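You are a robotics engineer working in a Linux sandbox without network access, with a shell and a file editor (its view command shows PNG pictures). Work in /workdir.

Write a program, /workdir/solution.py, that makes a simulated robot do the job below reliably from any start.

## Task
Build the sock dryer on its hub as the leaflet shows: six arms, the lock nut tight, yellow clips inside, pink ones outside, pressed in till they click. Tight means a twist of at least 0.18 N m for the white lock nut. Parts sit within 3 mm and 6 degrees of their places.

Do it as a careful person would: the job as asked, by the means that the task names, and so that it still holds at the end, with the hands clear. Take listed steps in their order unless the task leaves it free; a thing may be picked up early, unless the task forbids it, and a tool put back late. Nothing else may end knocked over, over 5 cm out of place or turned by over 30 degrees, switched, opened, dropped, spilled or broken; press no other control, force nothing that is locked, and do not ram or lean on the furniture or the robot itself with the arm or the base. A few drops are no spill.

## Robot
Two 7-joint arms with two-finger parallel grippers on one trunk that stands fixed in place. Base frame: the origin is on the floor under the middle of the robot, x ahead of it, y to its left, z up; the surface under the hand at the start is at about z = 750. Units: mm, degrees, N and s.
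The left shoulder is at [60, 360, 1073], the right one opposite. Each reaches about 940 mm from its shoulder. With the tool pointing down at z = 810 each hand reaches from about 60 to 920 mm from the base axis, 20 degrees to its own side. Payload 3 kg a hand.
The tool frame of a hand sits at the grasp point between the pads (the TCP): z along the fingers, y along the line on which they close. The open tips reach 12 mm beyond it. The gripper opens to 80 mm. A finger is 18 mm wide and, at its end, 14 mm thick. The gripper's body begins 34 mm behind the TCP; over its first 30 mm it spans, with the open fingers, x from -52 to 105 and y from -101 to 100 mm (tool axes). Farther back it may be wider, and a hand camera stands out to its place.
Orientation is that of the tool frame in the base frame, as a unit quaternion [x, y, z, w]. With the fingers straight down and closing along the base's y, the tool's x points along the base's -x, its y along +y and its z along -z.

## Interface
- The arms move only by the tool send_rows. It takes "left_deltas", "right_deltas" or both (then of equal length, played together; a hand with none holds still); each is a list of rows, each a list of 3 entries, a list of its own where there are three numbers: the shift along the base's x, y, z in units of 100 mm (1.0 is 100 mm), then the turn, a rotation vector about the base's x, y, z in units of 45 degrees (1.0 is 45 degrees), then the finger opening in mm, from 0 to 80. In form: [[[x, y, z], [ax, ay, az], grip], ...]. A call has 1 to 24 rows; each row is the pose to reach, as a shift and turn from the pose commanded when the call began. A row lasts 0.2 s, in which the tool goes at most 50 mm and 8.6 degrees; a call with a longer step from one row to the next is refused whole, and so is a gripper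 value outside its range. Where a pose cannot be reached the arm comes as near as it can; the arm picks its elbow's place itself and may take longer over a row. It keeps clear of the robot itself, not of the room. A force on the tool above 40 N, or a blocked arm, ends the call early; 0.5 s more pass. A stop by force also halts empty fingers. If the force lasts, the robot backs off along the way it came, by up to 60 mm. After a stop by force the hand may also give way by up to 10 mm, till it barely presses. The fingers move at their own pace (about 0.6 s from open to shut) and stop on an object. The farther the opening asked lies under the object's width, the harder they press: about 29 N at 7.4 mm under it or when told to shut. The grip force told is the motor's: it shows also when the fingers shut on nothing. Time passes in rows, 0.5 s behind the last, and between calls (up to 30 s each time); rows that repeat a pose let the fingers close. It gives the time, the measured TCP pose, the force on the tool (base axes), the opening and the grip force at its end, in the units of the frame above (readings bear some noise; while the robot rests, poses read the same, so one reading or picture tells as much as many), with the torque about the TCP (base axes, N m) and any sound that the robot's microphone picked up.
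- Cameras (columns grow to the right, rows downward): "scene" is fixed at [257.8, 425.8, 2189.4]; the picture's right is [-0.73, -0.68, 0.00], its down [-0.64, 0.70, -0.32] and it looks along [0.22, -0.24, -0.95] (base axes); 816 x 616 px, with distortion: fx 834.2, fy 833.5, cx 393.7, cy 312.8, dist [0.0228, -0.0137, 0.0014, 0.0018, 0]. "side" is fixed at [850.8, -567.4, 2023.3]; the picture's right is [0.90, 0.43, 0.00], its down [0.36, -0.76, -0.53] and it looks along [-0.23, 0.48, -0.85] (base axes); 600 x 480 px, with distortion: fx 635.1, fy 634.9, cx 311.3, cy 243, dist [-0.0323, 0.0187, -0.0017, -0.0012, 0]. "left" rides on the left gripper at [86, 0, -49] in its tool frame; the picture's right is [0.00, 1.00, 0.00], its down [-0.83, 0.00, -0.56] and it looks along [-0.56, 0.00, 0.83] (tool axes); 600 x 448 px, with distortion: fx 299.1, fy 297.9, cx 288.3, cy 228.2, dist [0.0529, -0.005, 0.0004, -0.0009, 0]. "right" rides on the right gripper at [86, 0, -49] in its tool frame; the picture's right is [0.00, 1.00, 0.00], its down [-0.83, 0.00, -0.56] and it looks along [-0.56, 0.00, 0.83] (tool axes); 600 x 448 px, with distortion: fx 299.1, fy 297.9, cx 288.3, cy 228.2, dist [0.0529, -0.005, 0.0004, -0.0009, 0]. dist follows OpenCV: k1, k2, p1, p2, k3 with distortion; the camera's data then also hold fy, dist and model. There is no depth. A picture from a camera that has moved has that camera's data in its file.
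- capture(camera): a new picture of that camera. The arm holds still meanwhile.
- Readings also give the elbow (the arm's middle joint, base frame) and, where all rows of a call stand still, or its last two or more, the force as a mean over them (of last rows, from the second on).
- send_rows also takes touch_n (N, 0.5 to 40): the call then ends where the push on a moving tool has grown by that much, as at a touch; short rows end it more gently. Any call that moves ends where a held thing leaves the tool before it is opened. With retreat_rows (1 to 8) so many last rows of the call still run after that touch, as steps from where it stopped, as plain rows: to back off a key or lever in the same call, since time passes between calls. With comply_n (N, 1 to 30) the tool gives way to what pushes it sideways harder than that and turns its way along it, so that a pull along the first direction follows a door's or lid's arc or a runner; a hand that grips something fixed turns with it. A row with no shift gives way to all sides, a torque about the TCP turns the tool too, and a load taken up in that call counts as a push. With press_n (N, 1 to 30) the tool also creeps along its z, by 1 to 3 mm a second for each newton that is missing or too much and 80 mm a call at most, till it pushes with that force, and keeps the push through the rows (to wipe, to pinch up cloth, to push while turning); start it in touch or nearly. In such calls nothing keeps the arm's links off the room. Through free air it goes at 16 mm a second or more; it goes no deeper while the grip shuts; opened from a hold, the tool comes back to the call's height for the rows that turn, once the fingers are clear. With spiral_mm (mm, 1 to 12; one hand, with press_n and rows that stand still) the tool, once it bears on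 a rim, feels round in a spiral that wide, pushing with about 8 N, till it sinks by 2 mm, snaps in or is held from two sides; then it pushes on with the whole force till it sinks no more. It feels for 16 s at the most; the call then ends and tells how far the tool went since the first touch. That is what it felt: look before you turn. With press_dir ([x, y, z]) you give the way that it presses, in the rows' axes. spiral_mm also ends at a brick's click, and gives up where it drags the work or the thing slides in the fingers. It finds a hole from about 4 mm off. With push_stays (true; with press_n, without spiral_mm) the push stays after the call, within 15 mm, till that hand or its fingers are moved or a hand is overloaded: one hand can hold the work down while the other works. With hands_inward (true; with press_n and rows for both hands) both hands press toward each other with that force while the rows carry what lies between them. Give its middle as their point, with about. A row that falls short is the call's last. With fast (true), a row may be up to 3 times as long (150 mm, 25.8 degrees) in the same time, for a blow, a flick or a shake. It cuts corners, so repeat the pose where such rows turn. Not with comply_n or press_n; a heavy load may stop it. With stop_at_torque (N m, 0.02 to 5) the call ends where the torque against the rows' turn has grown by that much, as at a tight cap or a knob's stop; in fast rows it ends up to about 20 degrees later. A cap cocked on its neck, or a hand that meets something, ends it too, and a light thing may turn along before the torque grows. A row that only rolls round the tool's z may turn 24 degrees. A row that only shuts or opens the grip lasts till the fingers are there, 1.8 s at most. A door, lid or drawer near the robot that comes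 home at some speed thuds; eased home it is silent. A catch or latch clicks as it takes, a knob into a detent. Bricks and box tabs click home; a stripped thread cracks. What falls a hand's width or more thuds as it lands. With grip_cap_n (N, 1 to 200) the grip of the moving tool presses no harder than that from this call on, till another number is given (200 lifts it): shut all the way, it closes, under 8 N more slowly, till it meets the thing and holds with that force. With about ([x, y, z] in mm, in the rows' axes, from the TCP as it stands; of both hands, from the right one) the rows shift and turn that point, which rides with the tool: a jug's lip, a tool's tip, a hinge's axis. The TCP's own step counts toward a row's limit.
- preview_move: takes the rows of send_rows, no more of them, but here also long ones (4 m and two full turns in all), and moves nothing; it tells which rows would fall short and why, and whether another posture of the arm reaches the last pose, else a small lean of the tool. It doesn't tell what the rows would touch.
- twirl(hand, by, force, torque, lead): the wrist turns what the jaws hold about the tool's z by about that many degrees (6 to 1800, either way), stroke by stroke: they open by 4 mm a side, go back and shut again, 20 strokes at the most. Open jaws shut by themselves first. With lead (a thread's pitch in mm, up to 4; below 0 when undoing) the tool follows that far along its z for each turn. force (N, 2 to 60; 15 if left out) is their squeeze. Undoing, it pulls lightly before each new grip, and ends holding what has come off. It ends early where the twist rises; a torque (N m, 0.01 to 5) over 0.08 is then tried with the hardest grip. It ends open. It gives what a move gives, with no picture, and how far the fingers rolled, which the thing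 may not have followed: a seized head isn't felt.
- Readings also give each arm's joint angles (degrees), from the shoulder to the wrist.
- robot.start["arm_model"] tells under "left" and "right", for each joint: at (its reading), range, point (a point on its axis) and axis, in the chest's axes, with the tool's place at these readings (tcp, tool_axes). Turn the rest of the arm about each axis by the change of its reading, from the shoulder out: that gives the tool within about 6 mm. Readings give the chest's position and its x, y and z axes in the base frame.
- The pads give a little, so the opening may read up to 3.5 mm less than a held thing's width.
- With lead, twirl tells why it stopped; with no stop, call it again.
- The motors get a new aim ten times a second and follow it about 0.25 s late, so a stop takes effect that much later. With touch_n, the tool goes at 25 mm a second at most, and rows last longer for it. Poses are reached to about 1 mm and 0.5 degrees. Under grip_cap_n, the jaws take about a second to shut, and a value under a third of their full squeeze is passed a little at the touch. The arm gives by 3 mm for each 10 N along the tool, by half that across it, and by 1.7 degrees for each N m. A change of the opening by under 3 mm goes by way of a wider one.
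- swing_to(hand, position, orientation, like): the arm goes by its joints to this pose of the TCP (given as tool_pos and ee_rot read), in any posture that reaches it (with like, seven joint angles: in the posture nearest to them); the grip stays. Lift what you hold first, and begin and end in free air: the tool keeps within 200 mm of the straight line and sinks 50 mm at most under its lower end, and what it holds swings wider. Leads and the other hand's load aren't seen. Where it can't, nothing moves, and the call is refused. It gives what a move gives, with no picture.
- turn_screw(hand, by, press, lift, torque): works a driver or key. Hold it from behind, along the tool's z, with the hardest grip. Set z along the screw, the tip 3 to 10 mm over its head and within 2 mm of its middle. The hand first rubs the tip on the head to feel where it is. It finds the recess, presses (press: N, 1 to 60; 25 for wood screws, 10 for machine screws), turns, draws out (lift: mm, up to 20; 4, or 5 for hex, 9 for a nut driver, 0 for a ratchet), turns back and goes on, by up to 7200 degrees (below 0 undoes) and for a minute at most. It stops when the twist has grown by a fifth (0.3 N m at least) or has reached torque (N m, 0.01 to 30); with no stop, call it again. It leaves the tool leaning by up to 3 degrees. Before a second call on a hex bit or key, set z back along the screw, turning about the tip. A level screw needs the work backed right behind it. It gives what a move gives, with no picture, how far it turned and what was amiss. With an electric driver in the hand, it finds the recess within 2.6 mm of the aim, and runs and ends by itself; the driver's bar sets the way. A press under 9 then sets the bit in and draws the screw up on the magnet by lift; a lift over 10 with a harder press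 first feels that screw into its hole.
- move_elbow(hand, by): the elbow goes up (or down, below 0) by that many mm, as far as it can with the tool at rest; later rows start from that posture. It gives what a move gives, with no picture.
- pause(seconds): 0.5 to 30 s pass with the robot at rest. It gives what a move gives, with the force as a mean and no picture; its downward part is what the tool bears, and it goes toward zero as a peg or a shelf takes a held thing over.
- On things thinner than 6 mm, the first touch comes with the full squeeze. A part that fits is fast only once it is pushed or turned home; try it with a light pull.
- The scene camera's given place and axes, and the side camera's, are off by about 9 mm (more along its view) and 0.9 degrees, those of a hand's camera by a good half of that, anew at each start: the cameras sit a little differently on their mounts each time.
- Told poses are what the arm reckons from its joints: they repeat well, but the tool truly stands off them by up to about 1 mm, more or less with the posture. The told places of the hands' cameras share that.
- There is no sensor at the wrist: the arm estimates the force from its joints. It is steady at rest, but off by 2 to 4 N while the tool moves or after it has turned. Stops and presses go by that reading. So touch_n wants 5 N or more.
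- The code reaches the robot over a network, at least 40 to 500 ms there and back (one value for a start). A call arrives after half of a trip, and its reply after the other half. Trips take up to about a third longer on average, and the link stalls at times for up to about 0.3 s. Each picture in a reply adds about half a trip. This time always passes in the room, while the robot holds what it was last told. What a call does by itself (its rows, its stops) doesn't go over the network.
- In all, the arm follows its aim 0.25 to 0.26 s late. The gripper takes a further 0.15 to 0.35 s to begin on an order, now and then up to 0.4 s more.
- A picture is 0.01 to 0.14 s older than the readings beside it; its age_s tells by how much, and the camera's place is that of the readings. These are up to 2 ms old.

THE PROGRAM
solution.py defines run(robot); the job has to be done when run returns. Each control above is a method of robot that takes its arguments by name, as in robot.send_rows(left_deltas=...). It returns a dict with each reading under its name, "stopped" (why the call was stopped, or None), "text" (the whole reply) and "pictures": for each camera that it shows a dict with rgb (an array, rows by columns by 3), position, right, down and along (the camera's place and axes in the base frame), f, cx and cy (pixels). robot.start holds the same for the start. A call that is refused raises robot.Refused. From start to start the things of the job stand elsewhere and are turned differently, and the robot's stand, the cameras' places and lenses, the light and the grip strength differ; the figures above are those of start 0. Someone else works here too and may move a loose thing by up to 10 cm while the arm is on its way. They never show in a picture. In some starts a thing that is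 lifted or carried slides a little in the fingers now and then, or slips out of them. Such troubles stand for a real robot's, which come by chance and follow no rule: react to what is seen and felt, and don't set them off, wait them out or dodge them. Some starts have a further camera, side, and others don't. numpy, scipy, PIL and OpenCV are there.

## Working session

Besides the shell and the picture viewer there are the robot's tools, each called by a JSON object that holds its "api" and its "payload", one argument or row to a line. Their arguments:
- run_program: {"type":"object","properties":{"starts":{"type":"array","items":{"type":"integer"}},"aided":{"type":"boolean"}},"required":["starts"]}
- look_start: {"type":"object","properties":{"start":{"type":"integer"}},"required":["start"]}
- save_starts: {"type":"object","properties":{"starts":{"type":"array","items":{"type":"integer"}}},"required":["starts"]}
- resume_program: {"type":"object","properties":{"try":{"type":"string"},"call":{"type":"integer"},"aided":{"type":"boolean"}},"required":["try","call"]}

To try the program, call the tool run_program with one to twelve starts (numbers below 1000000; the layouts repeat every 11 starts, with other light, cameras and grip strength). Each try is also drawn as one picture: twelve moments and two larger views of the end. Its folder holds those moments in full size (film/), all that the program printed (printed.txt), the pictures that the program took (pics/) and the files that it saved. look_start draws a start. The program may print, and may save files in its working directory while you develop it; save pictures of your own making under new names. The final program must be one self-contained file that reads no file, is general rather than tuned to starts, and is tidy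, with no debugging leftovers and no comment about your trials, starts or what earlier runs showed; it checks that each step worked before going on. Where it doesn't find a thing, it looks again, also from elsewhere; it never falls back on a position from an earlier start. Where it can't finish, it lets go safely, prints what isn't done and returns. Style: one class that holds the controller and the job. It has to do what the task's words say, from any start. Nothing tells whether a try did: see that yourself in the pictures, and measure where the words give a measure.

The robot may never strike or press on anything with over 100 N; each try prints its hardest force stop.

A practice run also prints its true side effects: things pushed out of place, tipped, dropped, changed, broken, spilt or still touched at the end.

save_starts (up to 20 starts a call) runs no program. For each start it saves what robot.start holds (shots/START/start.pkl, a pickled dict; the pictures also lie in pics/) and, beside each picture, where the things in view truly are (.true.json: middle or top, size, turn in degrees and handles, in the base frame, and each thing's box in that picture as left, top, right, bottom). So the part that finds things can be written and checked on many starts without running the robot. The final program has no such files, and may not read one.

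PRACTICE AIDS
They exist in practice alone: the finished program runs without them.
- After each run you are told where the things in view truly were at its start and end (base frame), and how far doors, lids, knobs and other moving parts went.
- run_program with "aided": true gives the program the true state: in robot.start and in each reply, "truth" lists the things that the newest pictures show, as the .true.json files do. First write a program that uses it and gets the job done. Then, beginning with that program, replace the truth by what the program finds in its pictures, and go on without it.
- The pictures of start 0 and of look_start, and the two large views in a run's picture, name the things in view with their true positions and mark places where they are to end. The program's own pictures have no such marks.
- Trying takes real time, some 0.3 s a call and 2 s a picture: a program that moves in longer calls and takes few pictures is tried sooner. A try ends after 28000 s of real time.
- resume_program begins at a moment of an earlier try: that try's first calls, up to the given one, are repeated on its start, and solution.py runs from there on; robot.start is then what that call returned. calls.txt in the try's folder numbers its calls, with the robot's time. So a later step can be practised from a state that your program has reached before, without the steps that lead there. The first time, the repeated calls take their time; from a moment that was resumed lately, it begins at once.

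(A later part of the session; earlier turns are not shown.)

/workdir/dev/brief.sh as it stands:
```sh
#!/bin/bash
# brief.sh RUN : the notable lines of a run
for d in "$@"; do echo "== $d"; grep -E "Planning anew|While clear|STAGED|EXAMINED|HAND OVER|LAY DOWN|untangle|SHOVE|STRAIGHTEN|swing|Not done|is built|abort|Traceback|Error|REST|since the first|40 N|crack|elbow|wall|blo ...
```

{"api": "run_program", "payload": {
  "starts": [104,105,106,107,108,109,110,111,112,113,114,117]
}}

```text
start 104: the program ran to its end; ended at 935 s after 355 calls; force stops 0; side effects: none; picture: runs/047_start104/film.png
truly, at the start (base frame, mm): teal dryer arm middle [552.0, 143.0, 758.0], turned -78.0 degrees; teal dryer arm middle [586.0, 303.0, 758.0], turned -8.0 degrees; teal dryer arm middle [547.0, 253.0, 758.0], turned 5.0 degrees; teal dryer arm middle [472.0, 150.0, 758.0], turned -107.0 degrees; teal dryer arm middle [747.0, 119.0, 758.0], turned 150.0 degrees; teal dryer arm middle [779.0, 239.0, 758.0], turned 94.0 degrees; yellow swivel clip middle [469.0, -286.0, 788.0], turned -5.0 degrees; yellow swivel clip middle [477.0, -330.0, 788.0], turned 6.0 degrees; yellow swivel clip middle [485.0, -375.0, 788.0], turned 17.0 degrees; yellow swivel clip middle [515.0, -278.0, 788.0], turned -2.0 degrees; yellow swivel clip middle [522.0, -323.0, 788.0], turned 9.0 degrees; yellow swivel clip middle [530.0, -367.0, 788.0], turned 20.0 degrees; pink swivel clip middle [608.0, -315.0, 788.0], turned 8.0 degrees; pink swivel clip middle [625.0, -356.0, 788.0], turned 19.0 degrees; pink swivel clip middle [642.0, -398.0, 788.0], turned 30.0 degrees; pink swivel clip middle [650.0, -297.0, 788.0], turned 11.0 degrees
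truly, at the end (base frame, mm): teal dryer arm middle [620.0, -184.0, 836.0], turned -90.0 degrees; teal dryer arm middle [693.0, -142.0, 836.0], turned -30.0 degrees; teal dryer arm middle [693.0, -58.0, 836.0], turned 30.0 degrees; teal dryer arm middle [547.0, -141.0, 836.0], turned -150.0 degrees; teal dryer arm middle [547.0, -57.0, 836.0], turned 150.0 degrees; teal dryer arm middle [621.0, -15.0, 836.0], turned 89.0 degrees; yellow swivel clip middle [693.0, -143.0, 867.0], turned -30.0 degrees; yellow swivel clip middle [694.0, -58.0, 867.0], turned 30.0 degrees; yellow swivel clip middle [621.0, -14.0, 867.0], turned 90.0 degrees; yellow swivel clip middle [546.0, -57.0, 867.0], turned -30.0 degrees; yellow swivel clip middle [547.0, -142.0, 867.0], turned 30.0 degrees; yellow swivel clip middle [620.0, -185.0, 867.0], turned 90.0 degrees; pink swivel clip middle [739.0, -32.0, 867.0], turned 31.0 degrees; pink swivel clip middle [501.0, -168.0, 867.0], turned 30.0 degrees; pink swivel clip middle [738.0, -169.0, 867.0], turned 150.0 degrees; pink swivel clip middle [501.0, -31.0, 867.0], turned -31.0 degrees
The sock dryer is built.
wall 1524 cpu 102

start 105: the program ran to its end; ended at 806 s after 333 calls; force stops 0; side effects: none; picture: runs/047_start105/film.png
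truly, at the start (base frame, mm): teal dryer arm middle [583.0, 310.0, 758.0], turned -20.0 degrees; teal dryer arm middle [425.0, 388.0, 758.0], turned 175.0 degrees; teal dryer arm middle [722.0, 124.0, 758.0], turned 36.0 degrees; teal dryer arm middle [483.0, 153.0, 758.0], turned -67.0 degrees; teal dryer arm middle [728.0, 239.0, 758.0], turned 25.0 degrees; teal dryer arm middle [392.0, 152.0, 758.0], turned 111.0 degrees; yellow swivel clip middle [416.0, -311.0, 788.0], turned -26.0 degrees; yellow swivel clip middle [408.0, -355.0, 788.0], turned -15.0 degrees; yellow swivel clip middle [399.0, -399.0, 788.0], turned -4.0 degrees; yellow swivel clip middle [461.0, -320.0, 788.0], turned -23.0 degrees; yellow swivel clip middle [453.0, -364.0, 788.0], turned -12.0 degrees; yellow swivel clip middle [444.0, -408.0, 788.0], turned -1.0 degrees; pink swivel clip middle [638.0, -314.0, 788.0], turned 0.0 degrees; pink swivel clip middle [650.0, -357.0, 788.0], turned 11.0 degrees; pink swivel clip middle [662.0, -401.0, 788.0], turned 22.0 degrees; pink swivel clip middle [683.0, -302.0, 788.0], turned 3.0 degrees
truly, at the end (base frame, mm): teal dryer arm middle [497.0, -91.0, 836.0], turned -150.0 degrees; teal dryer arm middle [497.0, -8.0, 836.0], turned 150.0 degrees; teal dryer arm middle [643.0, -7.0, 836.0], turned 31.0 degrees; teal dryer arm middle [570.0, -134.0, 836.0], turned -91.0 degrees; teal dryer arm middle [643.0, -92.0, 836.0], turned -30.0 degrees; teal dryer arm middle [571.0, 35.0, 836.0], turned 90.0 degrees; yellow swivel clip middle [644.0, -92.0, 867.0], turned -30.0 degrees; yellow swivel clip middle [496.0, -92.0, 867.0], turned 30.0 degrees; yellow swivel clip middle [571.0, 35.0, 867.0], turned 90.0 degrees; yellow swivel clip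 middle [497.0, -7.0, 867.0], turned -30.0 degrees; yellow swivel clip middle [644.0, -7.0, 867.0], turned 31.0 degrees; yellow swivel clip middle [570.0, -134.0, 867.0], turned 89.0 degrees; pink swivel clip middle [451.0, 19.0, 867.0], turned -30.0 degrees; pink swivel clip middle [689.0, 19.0, 867.0], turned 30.0 degrees; pink swivel clip middle [689.0, -118.0, 867.0], turned 150.0 degrees; pink swivel clip middle [451.0, -117.0, 867.0], turned 29.0 degrees
The sock dryer is built.
wall 1345 cpu 85

start 106: the program ran to its end; ended at 992 s after 356 calls; force stops 0; side effects: none; picture: runs/047_start106/film.png
truly, at the start (base frame, mm): teal dryer arm middle [226.0, 202.0, 758.0], turned 129.0 degrees; teal dryer arm middle [371.0, 269.0, 758.0], turned -73.0 degrees; teal dryer arm middle [326.0, 410.0, 758.0], turned 45.0 degrees; teal dryer arm middle [576.0, 295.0, 758.0], turned 9.0 degrees; teal dryer arm middle [580.0, 147.0, 758.0], turned -85.0 degrees; teal dryer arm middle [569.0, 375.0, 758.0], turned 7.0 degrees; yellow swivel clip middle [291.0, -218.0, 788.0], turned -5.0 degrees; yellow swivel clip middle [299.0, -262.0, 788.0], turned 6.0 degrees; yellow swivel clip middle [306.0, -306.0, 788.0], turned 17.0 degrees; yellow swivel clip middle [337.0, -210.0, 788.0], turned -2.0 degrees; yellow swivel clip middle [344.0, -254.0, 788.0], turned 9.0 degrees; yellow swivel clip middle [352.0, -299.0, 788.0], turned 20.0 degrees; pink swivel clip middle [461.0, -166.0, 788.0], turned -22.0 degrees; pink swivel clip middle [456.0, -211.0, 788.0], turned -11.0 degrees; pink swivel clip middle [450.0, -255.0, 788.0], turned 0.0 degrees; pink swivel clip middle [507.0, -171.0, 788.0], turned -19.0 degrees
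truly, at the end (base frame, mm): teal dryer arm middle [419.0, 134.0, 836.0], turned 91.0 degrees; teal dryer arm middle [420.0, -34.0, 836.0], turned -90.0 degrees; teal dryer arm middle [346.0, 8.0, 836.0], turned -151.0 degrees; teal dryer arm middle [493.0, 91.0, 836.0], turned 29.0 degrees; teal dryer arm middle [346.0, 92.0, 836.0], turned 150.0 degrees; teal dryer arm middle [492.0, 8.0, 836.0], turned -30.0 degrees; yellow swivel clip middle [493.0, 7.0, 867.0], turned -28.0 degrees; yellow swivel clip middle [345.0, 7.0, 867.0], turned 32.0 degrees; yellow swivel clip middle [346.0, 93.0, 867.0], turned -28.0 degrees; yellow swivel clip middle [493.0, 91.0, 867.0], turned 30.0 degrees; yellow swivel clip middle [419.0, 134.0, 867.0], turned 91.0 degrees; yellow swivel clip middle [420.0, -35.0, 867.0], turned 91.0 degrees; pink swivel clip middle [538.0, -18.0, 867.0], turned -29.0 degrees; pink swivel clip middle [539.0, 116.0, 867.0], turned 29.0 degrees; pink swivel clip middle [301.0, 119.0, 867.0], turned 151.0 degrees; pink swivel clip middle [418.0, 186.0, 867.0], turned -89.0 degrees
The sock dryer is built.
wall 1633 cpu 91

start 107: the program ran to its end; ended at 871 s after 347 calls; force stops 0; side effects: none; picture: runs/047_start107/film.png
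truly, at the start (base frame, mm): teal dryer arm middle [517.0, 188.0, 758.0], turned -95.0 degrees; teal dryer arm middle [594.0, 60.0, 758.0], turned -99.0 degrees; teal dryer arm middle [537.0, -84.0, 758.0], turned -99.0 degrees; teal dryer arm middle [697.0, 117.0, 758.0], turned -52.0 degrees; teal dryer arm middle [688.0, 286.0, 758.0], turned 22.0 degrees; teal dryer arm middle [812.0, 208.0, 758.0], turned 96.0 degrees; yellow swivel clip middle [557.0, -357.0, 788.0], turned 20.0 degrees; yellow swivel clip middle [582.0, -394.0, 788.0], turned 31.0 degrees; yellow swivel clip middle [608.0, -431.0, 788.0], turned 42.0 degrees; yellow swivel clip middle [595.0, -331.0, 788.0], turned 23.0 degrees; yellow swivel clip middle [620.0, -368.0, 788.0], turned 34.0 degrees; yellow swivel clip middle [646.0, -405.0, 788.0], turned 45.0 degrees; pink swivel clip middle [762.0, -308.0, 788.0], turned 0.0 degrees; pink swivel clip middle [774.0, -352.0, 788.0], turned 11.0 degrees; pink swivel clip middle [785.0, -395.0, 788.0], turned 22.0 degrees; pink swivel clip middle [807.0, -297.0, 788.0], turned 3.0 degrees
truly, at the end (base frame, mm): teal dryer arm middle [792.0, -143.0, 836.0], turned -31.0 degrees; teal dryer arm middle [720.0, -185.0, 836.0], turned -90.0 degrees; teal dryer arm middle [793.0, -59.0, 836.0], turned 30.0 degrees; teal dryer arm middle [646.0, -142.0, 836.0], turned -151.0 degrees; teal dryer arm middle [648.0, -58.0, 836.0], turned 150.0 degrees; teal dryer arm middle [721.0, -16.0, 836.0], turned 89.0 degrees; yellow swivel clip middle [793.0, -143.0, 867.0], turned -31.0 degrees; yellow swivel clip middle [647.0, -58.0, 867.0], turned -30.0 degrees; yellow swivel clip middle [794.0, -58.0, 867.0], turned 30.0 degrees; yellow swivel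 clip middle [646.0, -142.0, 867.0], turned 30.0 degrees; yellow swivel clip middle [721.0, -15.0, 867.0], turned 89.0 degrees; yellow swivel clip middle [720.0, -186.0, 867.0], turned 90.0 degrees; pink swivel clip middle [602.0, -32.0, 867.0], turned -30.0 degrees; pink swivel clip middle [838.0, -170.0, 867.0], turned 150.0 degrees; pink swivel clip middle [721.0, 37.0, 867.0], turned 89.0 degrees; pink swivel clip middle [600.0, -168.0, 867.0], turned 29.0 degrees
The sock dryer is built.
wall 1529 cpu 94

start 108: the program ran to its end; ended at 929 s after 356 calls; force stops 0; side effects: none; picture: runs/047_start108/film.png
truly, at the start (base frame, mm): teal dryer arm middle [588.0, 174.0, 758.0], turned -105.0 degrees; teal dryer arm middle [439.0, -106.0, 758.0], turned -106.0 degrees; teal dryer arm middle [478.0, 201.0, 758.0], turned -126.0 degrees; teal dryer arm middle [819.0, 361.0, 758.0], turned -121.0 degrees; teal dryer arm middle [764.0, 155.0, 758.0], turned -86.0 degrees; teal dryer arm middle [567.0, 345.0, 758.0], turned 158.0 degrees; yellow swivel clip middle [474.0, -228.0, 788.0], turned -10.0 degrees; yellow swivel clip middle [478.0, -273.0, 788.0], turned 1.0 degrees; yellow swivel clip middle [482.0, -318.0, 788.0], turned 12.0 degrees; yellow swivel clip middle [520.0, -224.0, 788.0], turned -7.0 degrees; yellow swivel clip middle [524.0, -269.0, 788.0], turned 4.0 degrees; yellow swivel clip middle [528.0, -313.0, 788.0], turned 15.0 degrees; pink swivel clip middle [674.0, -300.0, 788.0], turned 5.0 degrees; pink swivel clip middle [689.0, -343.0, 788.0], turned 16.0 degrees; pink swivel clip middle [704.0, -385.0, 788.0], turned 27.0 degrees; pink swivel clip middle [717.0, -285.0, 788.0], turned 8.0 degrees
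truly, at the end (base frame, mm): teal dryer arm middle [692.0, -92.0, 836.0], turned -30.0 degrees; teal dryer arm middle [692.0, -8.0, 836.0], turned 29.0 degrees; teal dryer arm middle [547.0, -7.0, 836.0], turned 149.0 degrees; teal dryer arm middle [546.0, -92.0, 836.0], turned -150.0 degrees; teal dryer arm middle [620.0, -134.0, 836.0], turned -89.0 degrees; teal dryer arm middle [620.0, 35.0, 836.0], turned 90.0 degrees; yellow swivel clip middle [693.0, -92.0, 867.0], turned -30.0 degrees; yellow swivel clip middle [693.0, -8.0, 867.0], turned 30.0 degrees; yellow swivel clip middle [620.0, 36.0, 867.0], turned 91.0 degrees; yellow swivel clip middle [547.0, -6.0, 867.0], turned -30.0 degrees; yellow swivel clip middle [546.0, -92.0, 867.0], turned 31.0 degrees; yellow swivel clip middle [620.0, -134.0, 867.0], turned 91.0 degrees; pink swivel clip middle [502.0, 20.0, 867.0], turned -31.0 degrees; pink swivel clip middle [738.0, 18.0, 867.0], turned -149.0 degrees; pink swivel clip middle [621.0, -186.0, 867.0], turned 91.0 degrees; pink swivel clip middle [501.0, -119.0, 867.0], turned 30.0 degrees
The sock dryer is built.
wall 1575 cpu 105

start 109: the program ran to its end; ended at 767 s after 305 calls; force stops 0; side effects: none; picture: runs/047_start109/film.png
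truly, at the start (base frame, mm): teal dryer arm middle [618.0, 187.0, 758.0], turned -177.0 degrees; teal dryer arm middle [907.0, 218.0, 758.0], turned 12.0 degrees; teal dryer arm middle [558.0, 292.0, 758.0], turned -54.0 degrees; teal dryer arm middle [776.0, 160.0, 758.0], turned -176.0 degrees; teal dryer arm middle [703.0, 245.0, 758.0], turned -3.0 degrees; teal dryer arm middle [774.0, 337.0, 758.0], turned 60.0 degrees; yellow swivel clip middle [536.0, -197.0, 788.0], turned -20.0 degrees; yellow swivel clip middle [532.0, -242.0, 788.0], turned -9.0 degrees; yellow swivel clip middle [528.0, -287.0, 788.0], turned 2.0 degrees; yellow swivel clip middle [582.0, -201.0, 788.0], turned -17.0 degrees; yellow swivel clip middle [578.0, -246.0, 788.0], turned -6.0 degrees; yellow swivel clip middle [574.0, -291.0, 788.0], turned 5.0 degrees; pink swivel clip middle [793.0, -293.0, 788.0], turned -28.0 degrees; pink swivel clip middle [782.0, -336.0, 788.0], turned -17.0 degrees; pink swivel clip middle [772.0, -380.0, 788.0], turned -6.0 degrees; pink swivel clip middle [838.0, -303.0, 788.0], turned -25.0 degrees
truly, at the end (base frame, mm): teal dryer arm middle [743.0, -92.0, 836.0], turned -30.0 degrees; teal dryer arm middle [670.0, 35.0, 836.0], turned 91.0 degrees; teal dryer arm middle [597.0, -92.0, 836.0], turned -150.0 degrees; teal dryer arm middle [597.0, -7.0, 836.0], turned 150.0 degrees; teal dryer arm middle [670.0, -134.0, 836.0], turned -90.0 degrees; teal dryer arm middle [742.0, -7.0, 836.0], turned 30.0 degrees; yellow swivel clip middle [670.0, -134.0, 867.0], turned -90.0 degrees; yellow swivel clip middle [744.0, -92.0, 867.0], turned -30.0 degrees; yellow swivel clip middle [596.0, -92.0, 867.0], turned 30.0 degrees; yellow swivel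 clip middle [596.0, -7.0, 867.0], turned -30.0 degrees; yellow swivel clip middle [743.0, -7.0, 867.0], turned 30.0 degrees; yellow swivel clip middle [669.0, 36.0, 867.0], turned 90.0 degrees; pink swivel clip middle [789.0, -118.0, 867.0], turned -31.0 degrees; pink swivel clip middle [669.0, 88.0, 867.0], turned 91.0 degrees; pink swivel clip middle [671.0, -186.0, 867.0], turned 90.0 degrees; pink swivel clip middle [788.0, 20.0, 867.0], turned 30.0 degrees
The sock dryer is built.
wall 1272 cpu 68

start 110: the program ran to its end; ended at 849 s after 328 calls; force stops 0; side effects: none; picture: runs/047_start110/film.png
truly, at the start (base frame, mm): teal dryer arm middle [839.0, 180.0, 758.0], turned -88.0 degrees; teal dryer arm middle [680.0, 341.0, 758.0], turned -8.0 degrees; teal dryer arm middle [598.0, 502.0, 758.0], turned -49.0 degrees; teal dryer arm middle [816.0, 316.0, 758.0], turned -136.0 degrees; teal dryer arm middle [499.0, 416.0, 758.0], turned -69.0 degrees; teal dryer arm middle [829.0, 517.0, 758.0], turned 6.0 degrees; yellow swivel clip middle [546.0, -173.0, 788.0], turned -22.0 degrees; yellow swivel clip middle [540.0, -218.0, 788.0], turned -11.0 degrees; yellow swivel clip middle [535.0, -262.0, 788.0], turned 0.0 degrees; yellow swivel clip middle [591.0, -179.0, 788.0], turned -19.0 degrees; yellow swivel clip middle [586.0, -223.0, 788.0], turned -8.0 degrees; yellow swivel clip middle [580.0, -268.0, 788.0], turned 3.0 degrees; pink swivel clip middle [733.0, -62.0, 788.0], turned -21.0 degrees; pink swivel clip middle [729.0, -107.0, 788.0], turned -10.0 degrees; pink swivel clip middle [724.0, -151.0, 788.0], turned 1.0 degrees; pink swivel clip middle [779.0, -67.0, 788.0], turned -18.0 degrees
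truly, at the end (base frame, mm): teal dryer arm middle [671.0, 184.0, 836.0], turned 90.0 degrees; teal dryer arm middle [743.0, 58.0, 836.0], turned -30.0 degrees; teal dryer arm middle [670.0, 16.0, 836.0], turned -90.0 degrees; teal dryer arm middle [597.0, 142.0, 836.0], turned 150.0 degrees; teal dryer arm middle [598.0, 58.0, 836.0], turned -150.0 degrees; teal dryer arm middle [743.0, 142.0, 836.0], turned 30.0 degrees; yellow swivel clip middle [744.0, 58.0, 867.0], turned -30.0 degrees; yellow swivel clip middle [597.0, 143.0, 867.0], turned -29.0 degrees; yellow swivel clip middle [597.0, 58.0, 867.0], turned 30.0 degrees; yellow swivel clip middle [671.0, 185.0, 867.0], turned 90.0 degrees; yellow swivel clip middle [744.0, 143.0, 867.0], turned 30.0 degrees; yellow swivel clip middle [670.0, 15.0, 867.0], turned 89.0 degrees; pink swivel clip middle [670.0, -37.0, 867.0], turned -91.0 degrees; pink swivel clip middle [670.0, 237.0, 867.0], turned -90.0 degrees; pink swivel clip middle [789.0, 169.0, 867.0], turned 30.0 degrees; pink swivel clip middle [552.0, 169.0, 867.0], turned -30.0 degrees
The sock dryer is built.
wall 1353 cpu 90

start 111: the program ran to its end; ended at 993 s after 357 calls; force stops 0; side effects: none; picture: runs/047_start111/film.png
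truly, at the start (base frame, mm): teal dryer arm middle [369.0, 258.0, 758.0], turned -160.0 degrees; teal dryer arm middle [422.0, 348.0, 758.0], turned 20.0 degrees; teal dryer arm middle [411.0, 448.0, 758.0], turned 150.0 degrees; teal dryer arm middle [515.0, 320.0, 758.0], turned 92.0 degrees; teal dryer arm middle [655.0, 272.0, 758.0], turned 9.0 degrees; teal dryer arm middle [643.0, 393.0, 758.0], turned 43.0 degrees; yellow swivel clip middle [373.0, -143.0, 788.0], turned 2.0 degrees; yellow swivel clip middle [387.0, -186.0, 788.0], turned 13.0 degrees; yellow swivel clip middle [400.0, -229.0, 788.0], turned 24.0 degrees; yellow swivel clip middle [417.0, -129.0, 788.0], turned 5.0 degrees; yellow swivel clip middle [431.0, -172.0, 788.0], turned 16.0 degrees; yellow swivel clip middle [444.0, -215.0, 788.0], turned 27.0 degrees; pink swivel clip middle [549.0, -216.0, 788.0], turned -3.0 degrees; pink swivel clip middle [558.0, -260.0, 788.0], turned 8.0 degrees; pink swivel clip middle [567.0, -304.0, 788.0], turned 19.0 degrees; pink swivel clip middle [594.0, -207.0, 788.0], turned 0.0 degrees
truly, at the end (base frame, mm): teal dryer arm middle [447.0, 92.0, 836.0], turned 150.0 degrees; teal dryer arm middle [521.0, -34.0, 836.0], turned -89.0 degrees; teal dryer arm middle [447.0, 8.0, 836.0], turned -150.0 degrees; teal dryer arm middle [520.0, 134.0, 836.0], turned 90.0 degrees; teal dryer arm middle [592.0, 8.0, 836.0], turned -30.0 degrees; teal dryer arm middle [592.0, 92.0, 836.0], turned 30.0 degrees; yellow swivel clip middle [446.0, 93.0, 867.0], turned -30.0 degrees; yellow swivel clip middle [446.0, 8.0, 867.0], turned 29.0 degrees; yellow swivel clip middle [520.0, 135.0, 867.0], turned 90.0 degrees; yellow swivel clip middle [593.0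, 8.0, 867.0], turned -30.0 degrees; yellow swivel clip middle [593.0, 93.0, 867.0], turned 31.0 degrees; yellow swivel clip middle [521.0, -35.0, 867.0], turned 91.0 degrees; pink swivel clip middle [401.0, -18.0, 867.0], turned 30.0 degrees; pink swivel clip middle [520.0, 187.0, 867.0], turned 90.0 degrees; pink swivel clip middle [638.0, -18.0, 867.0], turned 150.0 degrees; pink swivel clip middle [638.0, 119.0, 867.0], turned 30.0 degrees
The sock dryer is built.
wall 1542 cpu 96

start 112: the program ran to its end; ended at 935 s after 349 calls; force stops 0; side effects: none; picture: runs/047_start112/film.png
truly, at the start (base frame, mm): teal dryer arm middle [553.0, 189.0, 758.0], turned 20.0 degrees; teal dryer arm middle [709.0, 163.0, 758.0], turned -169.0 degrees; teal dryer arm middle [607.0, 328.0, 758.0], turned 25.0 degrees; teal dryer arm middle [838.0, 85.0, 758.0], turned -25.0 degrees; teal dryer arm middle [870.0, 232.0, 758.0], turned -56.0 degrees; teal dryer arm middle [778.0, 358.0, 758.0], turned 88.0 degrees; yellow swivel clip middle [523.0, -291.0, 788.0], turned -1.0 degrees; yellow swivel clip middle [533.0, -334.0, 788.0], turned 10.0 degrees; yellow swivel clip middle [544.0, -378.0, 788.0], turned 21.0 degrees; yellow swivel clip middle [567.0, -280.0, 788.0], turned 2.0 degrees; yellow swivel clip middle [578.0, -323.0, 788.0], turned 13.0 degrees; yellow swivel clip middle [589.0, -367.0, 788.0], turned 24.0 degrees; pink swivel clip middle [678.0, -270.0, 788.0], turned -24.0 degrees; pink swivel clip middle [672.0, -314.0, 788.0], turned -13.0 degrees; pink swivel clip middle [665.0, -359.0, 788.0], turned -2.0 degrees; pink swivel clip middle [724.0, -277.0, 788.0], turned -21.0 degrees
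truly, at the end (base frame, mm): teal dryer arm middle [598.0, -7.0, 836.0], turned 150.0 degrees; teal dryer arm middle [597.0, -91.0, 836.0], turned -150.0 degrees; teal dryer arm middle [744.0, -9.0, 836.0], turned 29.0 degrees; teal dryer arm middle [743.0, -92.0, 836.0], turned -30.0 degrees; teal dryer arm middle [670.0, -134.0, 836.0], turned -90.0 degrees; teal dryer arm middle [671.0, 35.0, 836.0], turned 90.0 degrees; yellow swivel clip middle [744.0, -93.0, 867.0], turned -30.0 degrees; yellow swivel clip middle [596.0, -91.0, 867.0], turned 30.0 degrees; yellow swivel clip middle [670.0, -135.0, 867.0], turned 90.0 degrees; yellow swivel clip middle [597.0, -7.0, 867.0], turned -30.0 degrees; yellow swivel clip middle [744.0, -8.0, 867.0], turned 29.0 degrees; yellow swivel clip middle [671.0, 35.0, 867.0], turned 89.0 degrees; pink swivel clip middle [552.0, 20.0, 867.0], turned -30.0 degrees; pink swivel clip middle [670.0, -187.0, 867.0], turned 90.0 degrees; pink swivel clip middle [551.0, -117.0, 867.0], turned 29.0 degrees; pink swivel clip middle [790.0, 17.0, 867.0], turned 29.0 degrees
The sock dryer is built.
wall 1531 cpu 119

start 113: the program ran to its end; ended at 928 s after 330 calls; force stops 0; side effects: none; picture: runs/047_start113/film.png
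truly, at the start (base frame, mm): teal dryer arm middle [706.0, 92.0, 758.0], turned -147.0 degrees; teal dryer arm middle [556.0, 161.0, 758.0], turned -176.0 degrees; teal dryer arm middle [552.0, 248.0, 758.0], turned -167.0 degrees; teal dryer arm middle [767.0, 188.0, 758.0], turned -168.0 degrees; teal dryer arm middle [601.0, 328.0, 758.0], turned -175.0 degrees; teal dryer arm middle [785.0, 308.0, 758.0], turned -34.0 degrees; yellow swivel clip middle [508.0, -249.0, 788.0], turned -14.0 degrees; yellow swivel clip middle [508.0, -294.0, 788.0], turned -3.0 degrees; yellow swivel clip middle [509.0, -339.0, 788.0], turned 8.0 degrees; yellow swivel clip middle [554.0, -248.0, 788.0], turned -11.0 degrees; yellow swivel clip middle [554.0, -293.0, 788.0], turned 0.0 degrees; yellow swivel clip middle [555.0, -338.0, 788.0], turned 11.0 degrees; pink swivel clip middle [654.0, -381.0, 788.0], turned -2.0 degrees; pink swivel clip middle [664.0, -425.0, 788.0], turned 9.0 degrees; pink swivel clip middle [674.0, -469.0, 788.0], turned 20.0 degrees; pink swivel clip middle [699.0, -371.0, 788.0], turned 1.0 degrees
truly, at the end (base frame, mm): teal dryer arm middle [670.0, -185.0, 836.0], turned -90.0 degrees; teal dryer arm middle [743.0, -143.0, 836.0], turned -30.0 degrees; teal dryer arm middle [597.0, -57.0, 836.0], turned 149.0 degrees; teal dryer arm middle [597.0, -142.0, 836.0], turned -150.0 degrees; teal dryer arm middle [670.0, -16.0, 836.0], turned 90.0 degrees; teal dryer arm middle [742.0, -58.0, 836.0], turned 30.0 degrees; yellow swivel clip middle [597.0, -57.0, 867.0], turned -31.0 degrees; yellow swivel clip middle [743.0, -58.0, 867.0], turned 30.0 degrees; yellow swivel clip middle [670.0, -15.0, 867.0], turned 90.0 degrees; yellow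 swivel clip middle [744.0, -143.0, 867.0], turned -30.0 degrees; yellow swivel clip middle [670.0, -185.0, 867.0], turned 90.0 degrees; yellow swivel clip middle [596.0, -142.0, 867.0], turned 29.0 degrees; pink swivel clip middle [552.0, -30.0, 867.0], turned -32.0 degrees; pink swivel clip middle [551.0, -168.0, 867.0], turned 30.0 degrees; pink swivel clip middle [670.0, -237.0, 867.0], turned 90.0 degrees; pink swivel clip middle [788.0, -32.0, 867.0], turned 30.0 degrees
The sock dryer is built.
wall 1514 cpu 76

start 114: the program ran to its end; ended at 861 s after 329 calls; force stops 0; side effects: none; picture: runs/047_start114/film.png
truly, at the start (base frame, mm): teal dryer arm middle [521.0, 190.0, 758.0], turned 88.0 degrees; teal dryer arm middle [698.0, 386.0, 758.0], turned -163.0 degrees; teal dryer arm middle [541.0, 327.0, 758.0], turned -43.0 degrees; teal dryer arm middle [718.0, 236.0, 758.0], turned 37.0 degrees; teal dryer arm middle [540.0, 437.0, 758.0], turned 13.0 degrees; teal dryer arm middle [833.0, 381.0, 758.0], turned 106.0 degrees; yellow swivel clip middle [542.0, -185.0, 788.0], turned 0.0 degrees; yellow swivel clip middle [554.0, -228.0, 788.0], turned 11.0 degrees; yellow swivel clip middle [565.0, -272.0, 788.0], turned 22.0 degrees; yellow swivel clip middle [587.0, -173.0, 788.0], turned 3.0 degrees; yellow swivel clip middle [598.0, -217.0, 788.0], turned 14.0 degrees; yellow swivel clip middle [610.0, -260.0, 788.0], turned 25.0 degrees; pink swivel clip middle [670.0, -155.0, 788.0], turned -11.0 degrees; pink swivel clip middle [673.0, -200.0, 788.0], turned 0.0 degrees; pink swivel clip middle [676.0, -245.0, 788.0], turned 11.0 degrees; pink swivel clip middle [716.0, -152.0, 788.0], turned -8.0 degrees
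truly, at the end (base frame, mm): teal dryer arm middle [597.0, 7.0, 836.0], turned -149.0 degrees; teal dryer arm middle [597.0, 93.0, 836.0], turned 150.0 degrees; teal dryer arm middle [671.0, -34.0, 836.0], turned -89.0 degrees; teal dryer arm middle [669.0, 135.0, 836.0], turned 91.0 degrees; teal dryer arm middle [743.0, 8.0, 836.0], turned -30.0 degrees; teal dryer arm middle [742.0, 92.0, 836.0], turned 30.0 degrees; yellow swivel clip middle [743.0, 8.0, 867.0], turned -30.0 degrees; yellow swivel clip middle [596.0, 7.0, 867.0], turned 31.0 degrees; yellow swivel clip middle [669.0, 135.0, 867.0], turned 91.0 degrees; yellow swivel clip middle [743.0, 93.0, 867.0], turned 31.0 degrees; yellow swivel clip middle [596.0, 93.0, 867.0], turned -30.0 degrees; yellow swivel clip middle [671.0, -35.0, 867.0], turned 91.0 degrees; pink swivel clip middle [668.0, 187.0, 867.0], turned -90.0 degrees; pink swivel clip middle [788.0, 119.0, 867.0], turned 31.0 degrees; pink swivel clip middle [672.0, -87.0, 867.0], turned 92.0 degrees; pink swivel clip middle [788.0, -18.0, 867.0], turned -30.0 degrees
The sock dryer is built.
wall 1413 cpu 80

start 117: the program ran to its end; ended at 933 s after 342 calls; force stops 0; side effects: none; picture: runs/047_start117/film.png
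truly, at the start (base frame, mm): teal dryer arm middle [226.0, 202.0, 758.0], turned 129.0 degrees; teal dryer arm middle [371.0, 269.0, 758.0], turned -73.0 degrees; teal dryer arm middle [326.0, 410.0, 758.0], turned 45.0 degrees; teal dryer arm middle [576.0, 295.0, 758.0], turned 9.0 degrees; teal dryer arm middle [580.0, 147.0, 758.0], turned -85.0 degrees; teal dryer arm middle [569.0, 375.0, 758.0], turned 7.0 degrees; yellow swivel clip middle [291.0, -217.0, 788.0], turned -5.0 degrees; yellow swivel clip middle [299.0, -262.0, 788.0], turned 6.0 degrees; yellow swivel clip middle [306.0, -306.0, 788.0], turned 17.0 degrees; yellow swivel clip middle [337.0, -210.0, 788.0], turned -2.0 degrees; yellow swivel clip middle [344.0, -254.0, 788.0], turned 9.0 degrees; yellow swivel clip middle [352.0, -299.0, 788.0], turned 20.0 degrees; pink swivel clip middle [461.0, -166.0, 788.0], turned -22.0 degrees; pink swivel clip middle [456.0, -211.0, 788.0], turned -11.0 degrees; pink swivel clip middle [450.0, -255.0, 788.0], turned 0.0 degrees; pink swivel clip middle [507.0, -171.0, 788.0], turned -19.0 degrees
truly, at the end (base frame, mm): teal dryer arm middle [421.0, 134.0, 836.0], turned 89.0 degrees; teal dryer arm middle [493.0, 93.0, 836.0], turned 30.0 degrees; teal dryer arm middle [346.0, 9.0, 836.0], turned -150.0 degrees; teal dryer arm middle [419.0, -34.0, 836.0], turned -91.0 degrees; teal dryer arm middle [347.0, 92.0, 836.0], turned 151.0 degrees; teal dryer arm middle [493.0, 7.0, 836.0], turned -31.0 degrees; yellow swivel clip middle [493.0, 7.0, 867.0], turned -30.0 degrees; yellow swivel clip middle [346.0, 92.0, 867.0], turned -29.0 degrees; yellow swivel clip middle [419.0, -34.0, 867.0], turned 90.0 degrees; yellow swivel clip middle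 [346.0, 9.0, 867.0], turned 30.0 degrees; yellow swivel clip middle [494.0, 93.0, 867.0], turned 30.0 degrees; yellow swivel clip middle [421.0, 135.0, 867.0], turned 89.0 degrees; pink swivel clip middle [538.0, -19.0, 867.0], turned -30.0 degrees; pink swivel clip middle [539.0, 119.0, 867.0], turned 30.0 degrees; pink swivel clip middle [301.0, 118.0, 867.0], turned 150.0 degrees; pink swivel clip middle [421.0, 187.0, 867.0], turned -91.0 degrees
The sock dryer is built.
wall 1465 cpu 84
```

```bash
cd /workdir && ls runs | tail -20 && bash dev/brief.sh runs/047_* 2>&1 | cut -c1-200 | head -120
```

```text
042_start96
042_start97
042_start98
042_start99
043_start95
044_start95
045_start95
046_start92
047_start104
047_start105
047_start106
047_start107
047_start108
047_start109
047_start110
047_start111
047_start112
047_start113
047_start114
047_start117
== runs/047_start104
    [35] send_rows: stopped in row 10 (left hand): the held thing left the tool | heard: thud
Planning anew: the arm slipped out of the left hand.
[45 117s] EXAMINED arm [813.  32. 762.] [819.69  30.73 759.87 -41.86 -67.63  99.96] score 0.6 0.79
[51 145s] HAND OVER arm to right site (-24, 0, 11.7) [0. 1. 0.] lean 0 cost 0 145 [ 0.08 -0.74 -0.67] [-0.52  0.54 -0.67]
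Planning anew: the arm sits in the fingers otherwise than planned.
[141 348s]   to REST [ 500. -100.] cost 178
[142 351s] elbow left [[39.0, 30.0, 0.0, 103.0, 41.0, 58.0, 58.0], [-4.0, 41.0, 48.0, 106.0, 6.0, 48.0, 79.0]] [-72.74 -97.93  30.13]
[173 572s] STRAIGHTEN [ 695. -141.] [-0.1  -1.35  0.    0.   -0.   -1.4 ]
[180 592s] STRAIGHTEN [ 694. -142.] [ 0.13 -1.48  0.   -0.   -0.   -1.83]
[186 605s] STRAIGHTEN [ 694. -143.] [-0.45 -1.86 -0.   -0.    0.   -2.07]
[192 618s] STRAIGHTEN [ 619. -186.] [-0.17 -1.2   0.   -0.   -0.   -1.44]
[347 915s] STRAIGHTEN [547. -57.] [-0.    0.85  0.   -0.   -0.    0.57]
The sock dryer is built.
wall 1524 cpu 102
== runs/047_start105
[69 154s] elbow left [[11.0, 41.0, -0.0, 101.0, -0.0, 39.0, 36.0], [54.0, 56.0, -50.0, 97.0, 53.0, 53.0, 7.0]] [ 38.9  145.91  56.21]
[113 244s]   to REST [691. -50.] cost 113
[143 449s] STRAIGHTEN [568.  35.] [ 0.13 -1.41  0.    0.   -0.   -1.32]
[149 463s] STRAIGHTEN [569.  35.] [ 0.29 -1.57  0.   -0.   -0.   -1.81]
[155 475s] STRAIGHTEN [571.  35.] [ 0.41 -1.56  0.    0.   -0.   -1.72]
[235 617s] STRAIGHTEN [496. -91.] [-0.27  1.32  0.    0.   -0.    1.57]
[243 639s] STRAIGHTEN [496. -92.] [-0.46  1.57  0.   -0.   -0.    1.71]
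[325 787s] STRAIGHTEN [496.  -9.] [-0.02 -1.29  0.   -0.   -0.   -0.86]
The sock dryer is built.
wall 1345 cpu 85
== runs/047_start106
[33 95s] elbow left [[-25.0, -59.0, 0.0, 142.0, 0.0, 97.0, -25.0], [17.0, -65.0, -20.0, 140.0, -19.0, 103.0, 3.0]] [  30.71 -197.51   31.99]
Planning anew: the arm sits in the fingers otherwise than planned.
[142 526s] STRAIGHTEN [422. -35.] [ 0.62 -1.74  0.   -0.   -0.   -1.83]
[148 539s] STRAIGHTEN [348.   6.] [ 0.49 -1.75  0.    0.   -0.   -1.73]
[154 554s] STRAIGHTEN [346.  91.] [ 0.61 -1.52  0.    0.   -0.   -1.57]
[160 570s] STRAIGHTEN [493.  94.] [-0.22 -1.04  0.   -0.   -0.   -1.58]
[166 587s] STRAIGHTEN [419. 135.] [-0.21 -1.2  -0.    0.    0.   -1.13]
[167 592s] elbow right [[-25.0, -59.0, -0.0, 142.0, -0.0, 97.0, -25.0], [25.0, -68.0, -23.0, 140.0, -23.0, 105.0, 10.0]] [ 22.52 239.76  48.54]
[174 607s] STRAIGHTEN [494.   8.] [-0.05 -1.33  0.    0.   -0.   -1.29]
[181 631s] elbow left [[-25.0, -59.0, 0.0, 142.0, 0.0, 97.0, -25.0], [22.0, -67.0, -22.0, 140.0, -21.0, 105.0, 7.0]] [  25.52 -222.47   40.03]
Planning anew: the yellow clip sits in the fingers otherwise than planned.
[259 781s] STRAIGHTEN [493.  93.] [ 0.65 -1.41  0.   -0.   -0.   -1.74]
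[265 795s] STRAIGHTEN [494.  91.] [ 0.6   1.96  0.    0.   -0.    1.46]
[349 971s] STRAIGHTEN [492.  92.] [ 0.95 -1.98  0.    0.   -0.   -1.76]
The sock dryer is built.
wall 1633 cpu 91
== runs/047_start107
[32 80s] elbow right [[-25.0, -59.0, 0.0, 142.0, -0.0, 97.0, -26.0], [17.0, -66.0, -21.0, 140.0, -19.0, 103.0, 4.0]] [ 31.21 201.37  34.4 ]
[71 160s] elbow left [[-25.0, -59.0, 0.0, 142.0, -0.0, 97.0, -25.0], [23.0, -67.0, -23.0, 140.0, -22.0, 105.0, 8.0]] [  25.1  -227.27   42.95]
[104 240s]   to REST [661.   4.] cost 265
[133 313s]   to REST [ 601. -100.] cost 147
[164 543s] STRAIGHTEN [719. -15.] [ 0.15 -2.29  0.    0.   -0.   -2.04]
[170 558s] STRAIGHTEN [ 649. -144.] [-0.15 -2.1   0.   -0.   -0.   -2.01]
[176 572s] STRAIGHTEN [648. -59.] [ 0.41 -2.46  0.    0.   -0.   -2.15]
[182 584s] STRAIGHTEN [ 795. -141.] [-0.17 -1.88  0.    0.   -0.   -1.96]
[339 851s] STRAIGHTEN [648. -57.] [-0.01  0.81  0.    0.   -0.    0.55]
The sock dryer is built.
wall 1529 cpu 94
== runs/047_start108
[96 227s]   to REST [ 560. -154.] cost 175
[120 282s] elbow left [[-25.0, -59.0, -0.0, 142.0, -0.0, 97.0, -25.0], [24.0, -68.0, -23.0, 140.0, -22.0, 105.0, 8.0]] [  23.85 -231.63   44.56]
[125 294s]   to REST [500. -50.] cost 112
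[155 524s] STRAIGHTEN [546.  -9.] [ 0.32 -2.01  0.   -0.   -0.   -2.14]
[162 542s] STRAIGHTEN [547. -93.] [-0.44 -1.97  0.   -0.   -0.   -1.88]
[168 557s] STRAIGHTEN [ 622. -134.] [-0.37 -1.91  0.   -0.   -0.   -2.22]
[174 570s] STRAIGHTEN [619.  35.] [ 0.48 -2.18  0.   -0.   -0.   -1.81]
[180 583s] STRAIGHTEN [694.  -5.] [ 0.11 -1.91  0.   -0.   -0.   -2.  ]
[186 596s] STRAIGHTEN [ 622. -134.] [-0.19 -1.37  0.   -0.   -0.   -1.73]
[192 609s] STRAIGHTEN [694. -91.] [ 0.53 -1.13  0.   -0.   -0.   -1.6 ]
[272 756s] STRAIGHTEN [547.  -7.] [ 0.68 -1.65  0.   -0.   -0.   -1.05]
    [326] send_rows: stopped in row 3 (right hand): it sank and bears again, or is held from two sides | the right tool went since the first touch: [-
The sock dryer is built.
wall 1575 cpu 105
== runs/047_start109
[22 56s] elbow right [[27.0, 27.0, 0.0, 100.0, 0.0, 54.0, -3.0], [72.0, 41.0, -55.0, 98.0, 38.0, 62.0, -25.0]] [  53.76 -112.73   37.45]
[45 111s] elbow right [[-25.0, -59.0, -0.0, 142.0, -0.0, 97.0, -25.0], [20.0, -67.0, -22.0, 140.0, -20.0, 104.0, 6.0]] [ 29.31 213.92  39.5 ]
    [105] send_rows: stopped in row 3 (left hand): it sank and bears again, or is held from two sides | the left tool went since the first touch: [-0.
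[116 259s]   to REST [610.  54.] cost 173
[298 750s] STRAIGHTEN [ 672. -134.] [-0.01 -1.33  0.    0.   -0.   -0.89]
The sock dryer is built.
wall 1272 cpu 68
== runs/047_start110
Planning anew: the arm is not where it was seen.
[113 250s] EXAMINED arm [869. 235. 758.] [869.3  234.7  750.57   0.46  -0.42 -91.79] score 0.86 0.86
[131 302s] elbow left [[-26.0, -59.0, -0.0, 142.0, -0.0, 97.0, -26.0], [19.0, -66.0, -22.0, 140.0, -20.0, 104.0, 5.0]] [  30.11 -212.24   39.02]
[137 316s]   to REST [730.  -5.] cost 136
[321 832s] STRAIGHTEN [669. 185.] [-0.15 -1.23 -0.    0.    0.   -1.02]
The sock dryer is built.
wall 1353 cpu 90
== runs/047_start111
Planning anew: the arm is not where it was seen.
[40 114s] EXAMINED arm [363. 205. 758.] [ 361.86  204.62  749.76   -0.09   -0.58 -178.92] score 0.82 0.82
Planning anew: the arm slipped out of the left hand.
[55 167s] EXAMINED arm [352. 204. 758.] [ 351.56  203.9   750.08   -0.3    -0.95 -179.25] score 0.83 0.83
[153 539s] STRAIGHTEN [515. 135.] [ 0.06 -1.74  0.    0.   -0.   -1.75]
[159 555s] STRAIGHTEN [517. 135.] [ 0.24 -2.41  0.   -0.   -0.   -2.55]
[165 569s] STRAIGHTEN [592.   8.] [ 0.19 -1.47  0.   -0.   -0.   -1.84]
[171 586s] STRAIGHTEN [445.  93.] [-0.16 -1.12  0.   -0.   -0.   -1.29]
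[178 605s] STRAIGHTEN [445.   8.] [-0.05 -1.39  0.    0.    0.   -1.1 ]
[184 622s] STRAIGHTEN [519. 135.] [ 0.31 -2.02  0.    0.   -0.   -1.82]
[190 636s] STRAIGHTEN [593.  92.] [ 0.45 -1.07  0.   -0.   -0.   -1.28]
[349 972s] STRAIGHTEN [444.  10.] [ 0.03  1.61  0.    0.   -0.    1.48]
The sock dryer is built.
wall 1542 cpu 96
== runs/047_start112
[21 55s] elbow right [[27.0, 27.0, -0.0, 100.0, 0.0, 54.0, -3.0], [71.0, 40.0, -54.0, 98.0, 36.0, 61.0, -24.0]] [  51.77 -109.73   35.38]
Planning anew: the arm is not where it was seen.
[52 124s] EXAMINED arm [940. 232. 758.] [941.1  230.94 749.81   0.71  -0.54 -71.98] score 0.91 0.91
[57 153s] HAND OVER arm to right site (26, 0, 11.7) [0. 1. 0.] lean 24 cost 32 158 [-0.27 -0.57 -0.78] [ 0.27  0.57 -0.78]
Planning anew: the arm sits in the fingers otherwise than planned.
[59 162s]   to REST [730.  54.] cost 94
Planning anew: the arm sits in the fingers otherwise than planned.
[121 289s] SHOVE arm left [838.  85. 750.  -0.   0. -25.] -> [843. 112. 750.   0.   0. -64.] [784.  86. 771. -25.  14.  62.] 65 18
[135 341s] EXAMINED arm [844.  97. 758.] [844.58  95.72 749.94   0.37  -0.29 -77.51] score 0.9 0.9
[173 589s] STRAIGHTEN [666.  35.] [ 0.18 -1.3   0.    0.   -0.   -1.2 ]
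[179 604s] STRAIGHTEN [668.  36.] [ 0.24 -1.78  0.    0.   -0.   -1.74]
[336 903s] STRAIGHTEN [669.  36.] [ 0.18 -2.24  0.    0.   -0.   -1.65]
[342 918s] STRAIGHTEN [671.  36.] [-0.01  1.02  0.    0.   -0.    0.68]
The sock dryer is built.
wall 1531 cpu 119
== runs/047_start113
[94 237s] elbow left [[3.0, 29.0, 0.0, 123.0, 0.0, 28.0, 8.0], [48.0, 40.0, -43.0, 120.0, 46.0, 38.0, -22.0]] [ 14.94 133.07  32.59]
Planning anew: the fingers met something on their way in.
```

```bash
cd /workdir && cat dev/build.py && cat dev/brief.sh && wc -l src/*.py
```

```text
"""build.py [final | extra files...]: writes solution.py"""
import sys,glob
final='final' in sys.argv
text=''.join(open(f).read() for f in sorted(glob.glob('/workdir/src/*.py')))
if final:
    text=''.join(l for l in text.splitlines(True) if '#DEV' not in l)
else:
    text+=open('/workdir/dev/wrap.py').read()+''.join(open(f).read() for f in sys.argv[1:])
open('/workdir/solution.py','w').write(text); compile(text,'s','exec'); print(len(text.splitlines()),'lines')
#!/bin/bash
# brief.sh RUN : the notable lines of a run
for d in "$@"; do echo "== $d"; grep -E "Planning anew|While clear|STAGED|EXAMINED|HAND OVER|LAY DOWN|untangle|SHOVE|STRAIGHTEN|swing|Not done|is built|abort|Traceback|Error|REST|since the first|40 N|crack|elbow|wall|blocked|left the" $d/log.txt | cut -c1-${W:-150} | uniq; done
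   141 src/a_geom.py
   154 src/b_models.py
   394 src/c_vision.py
   212 src/d_kin.py
  1226 src/e_job.py
  2127 total
```

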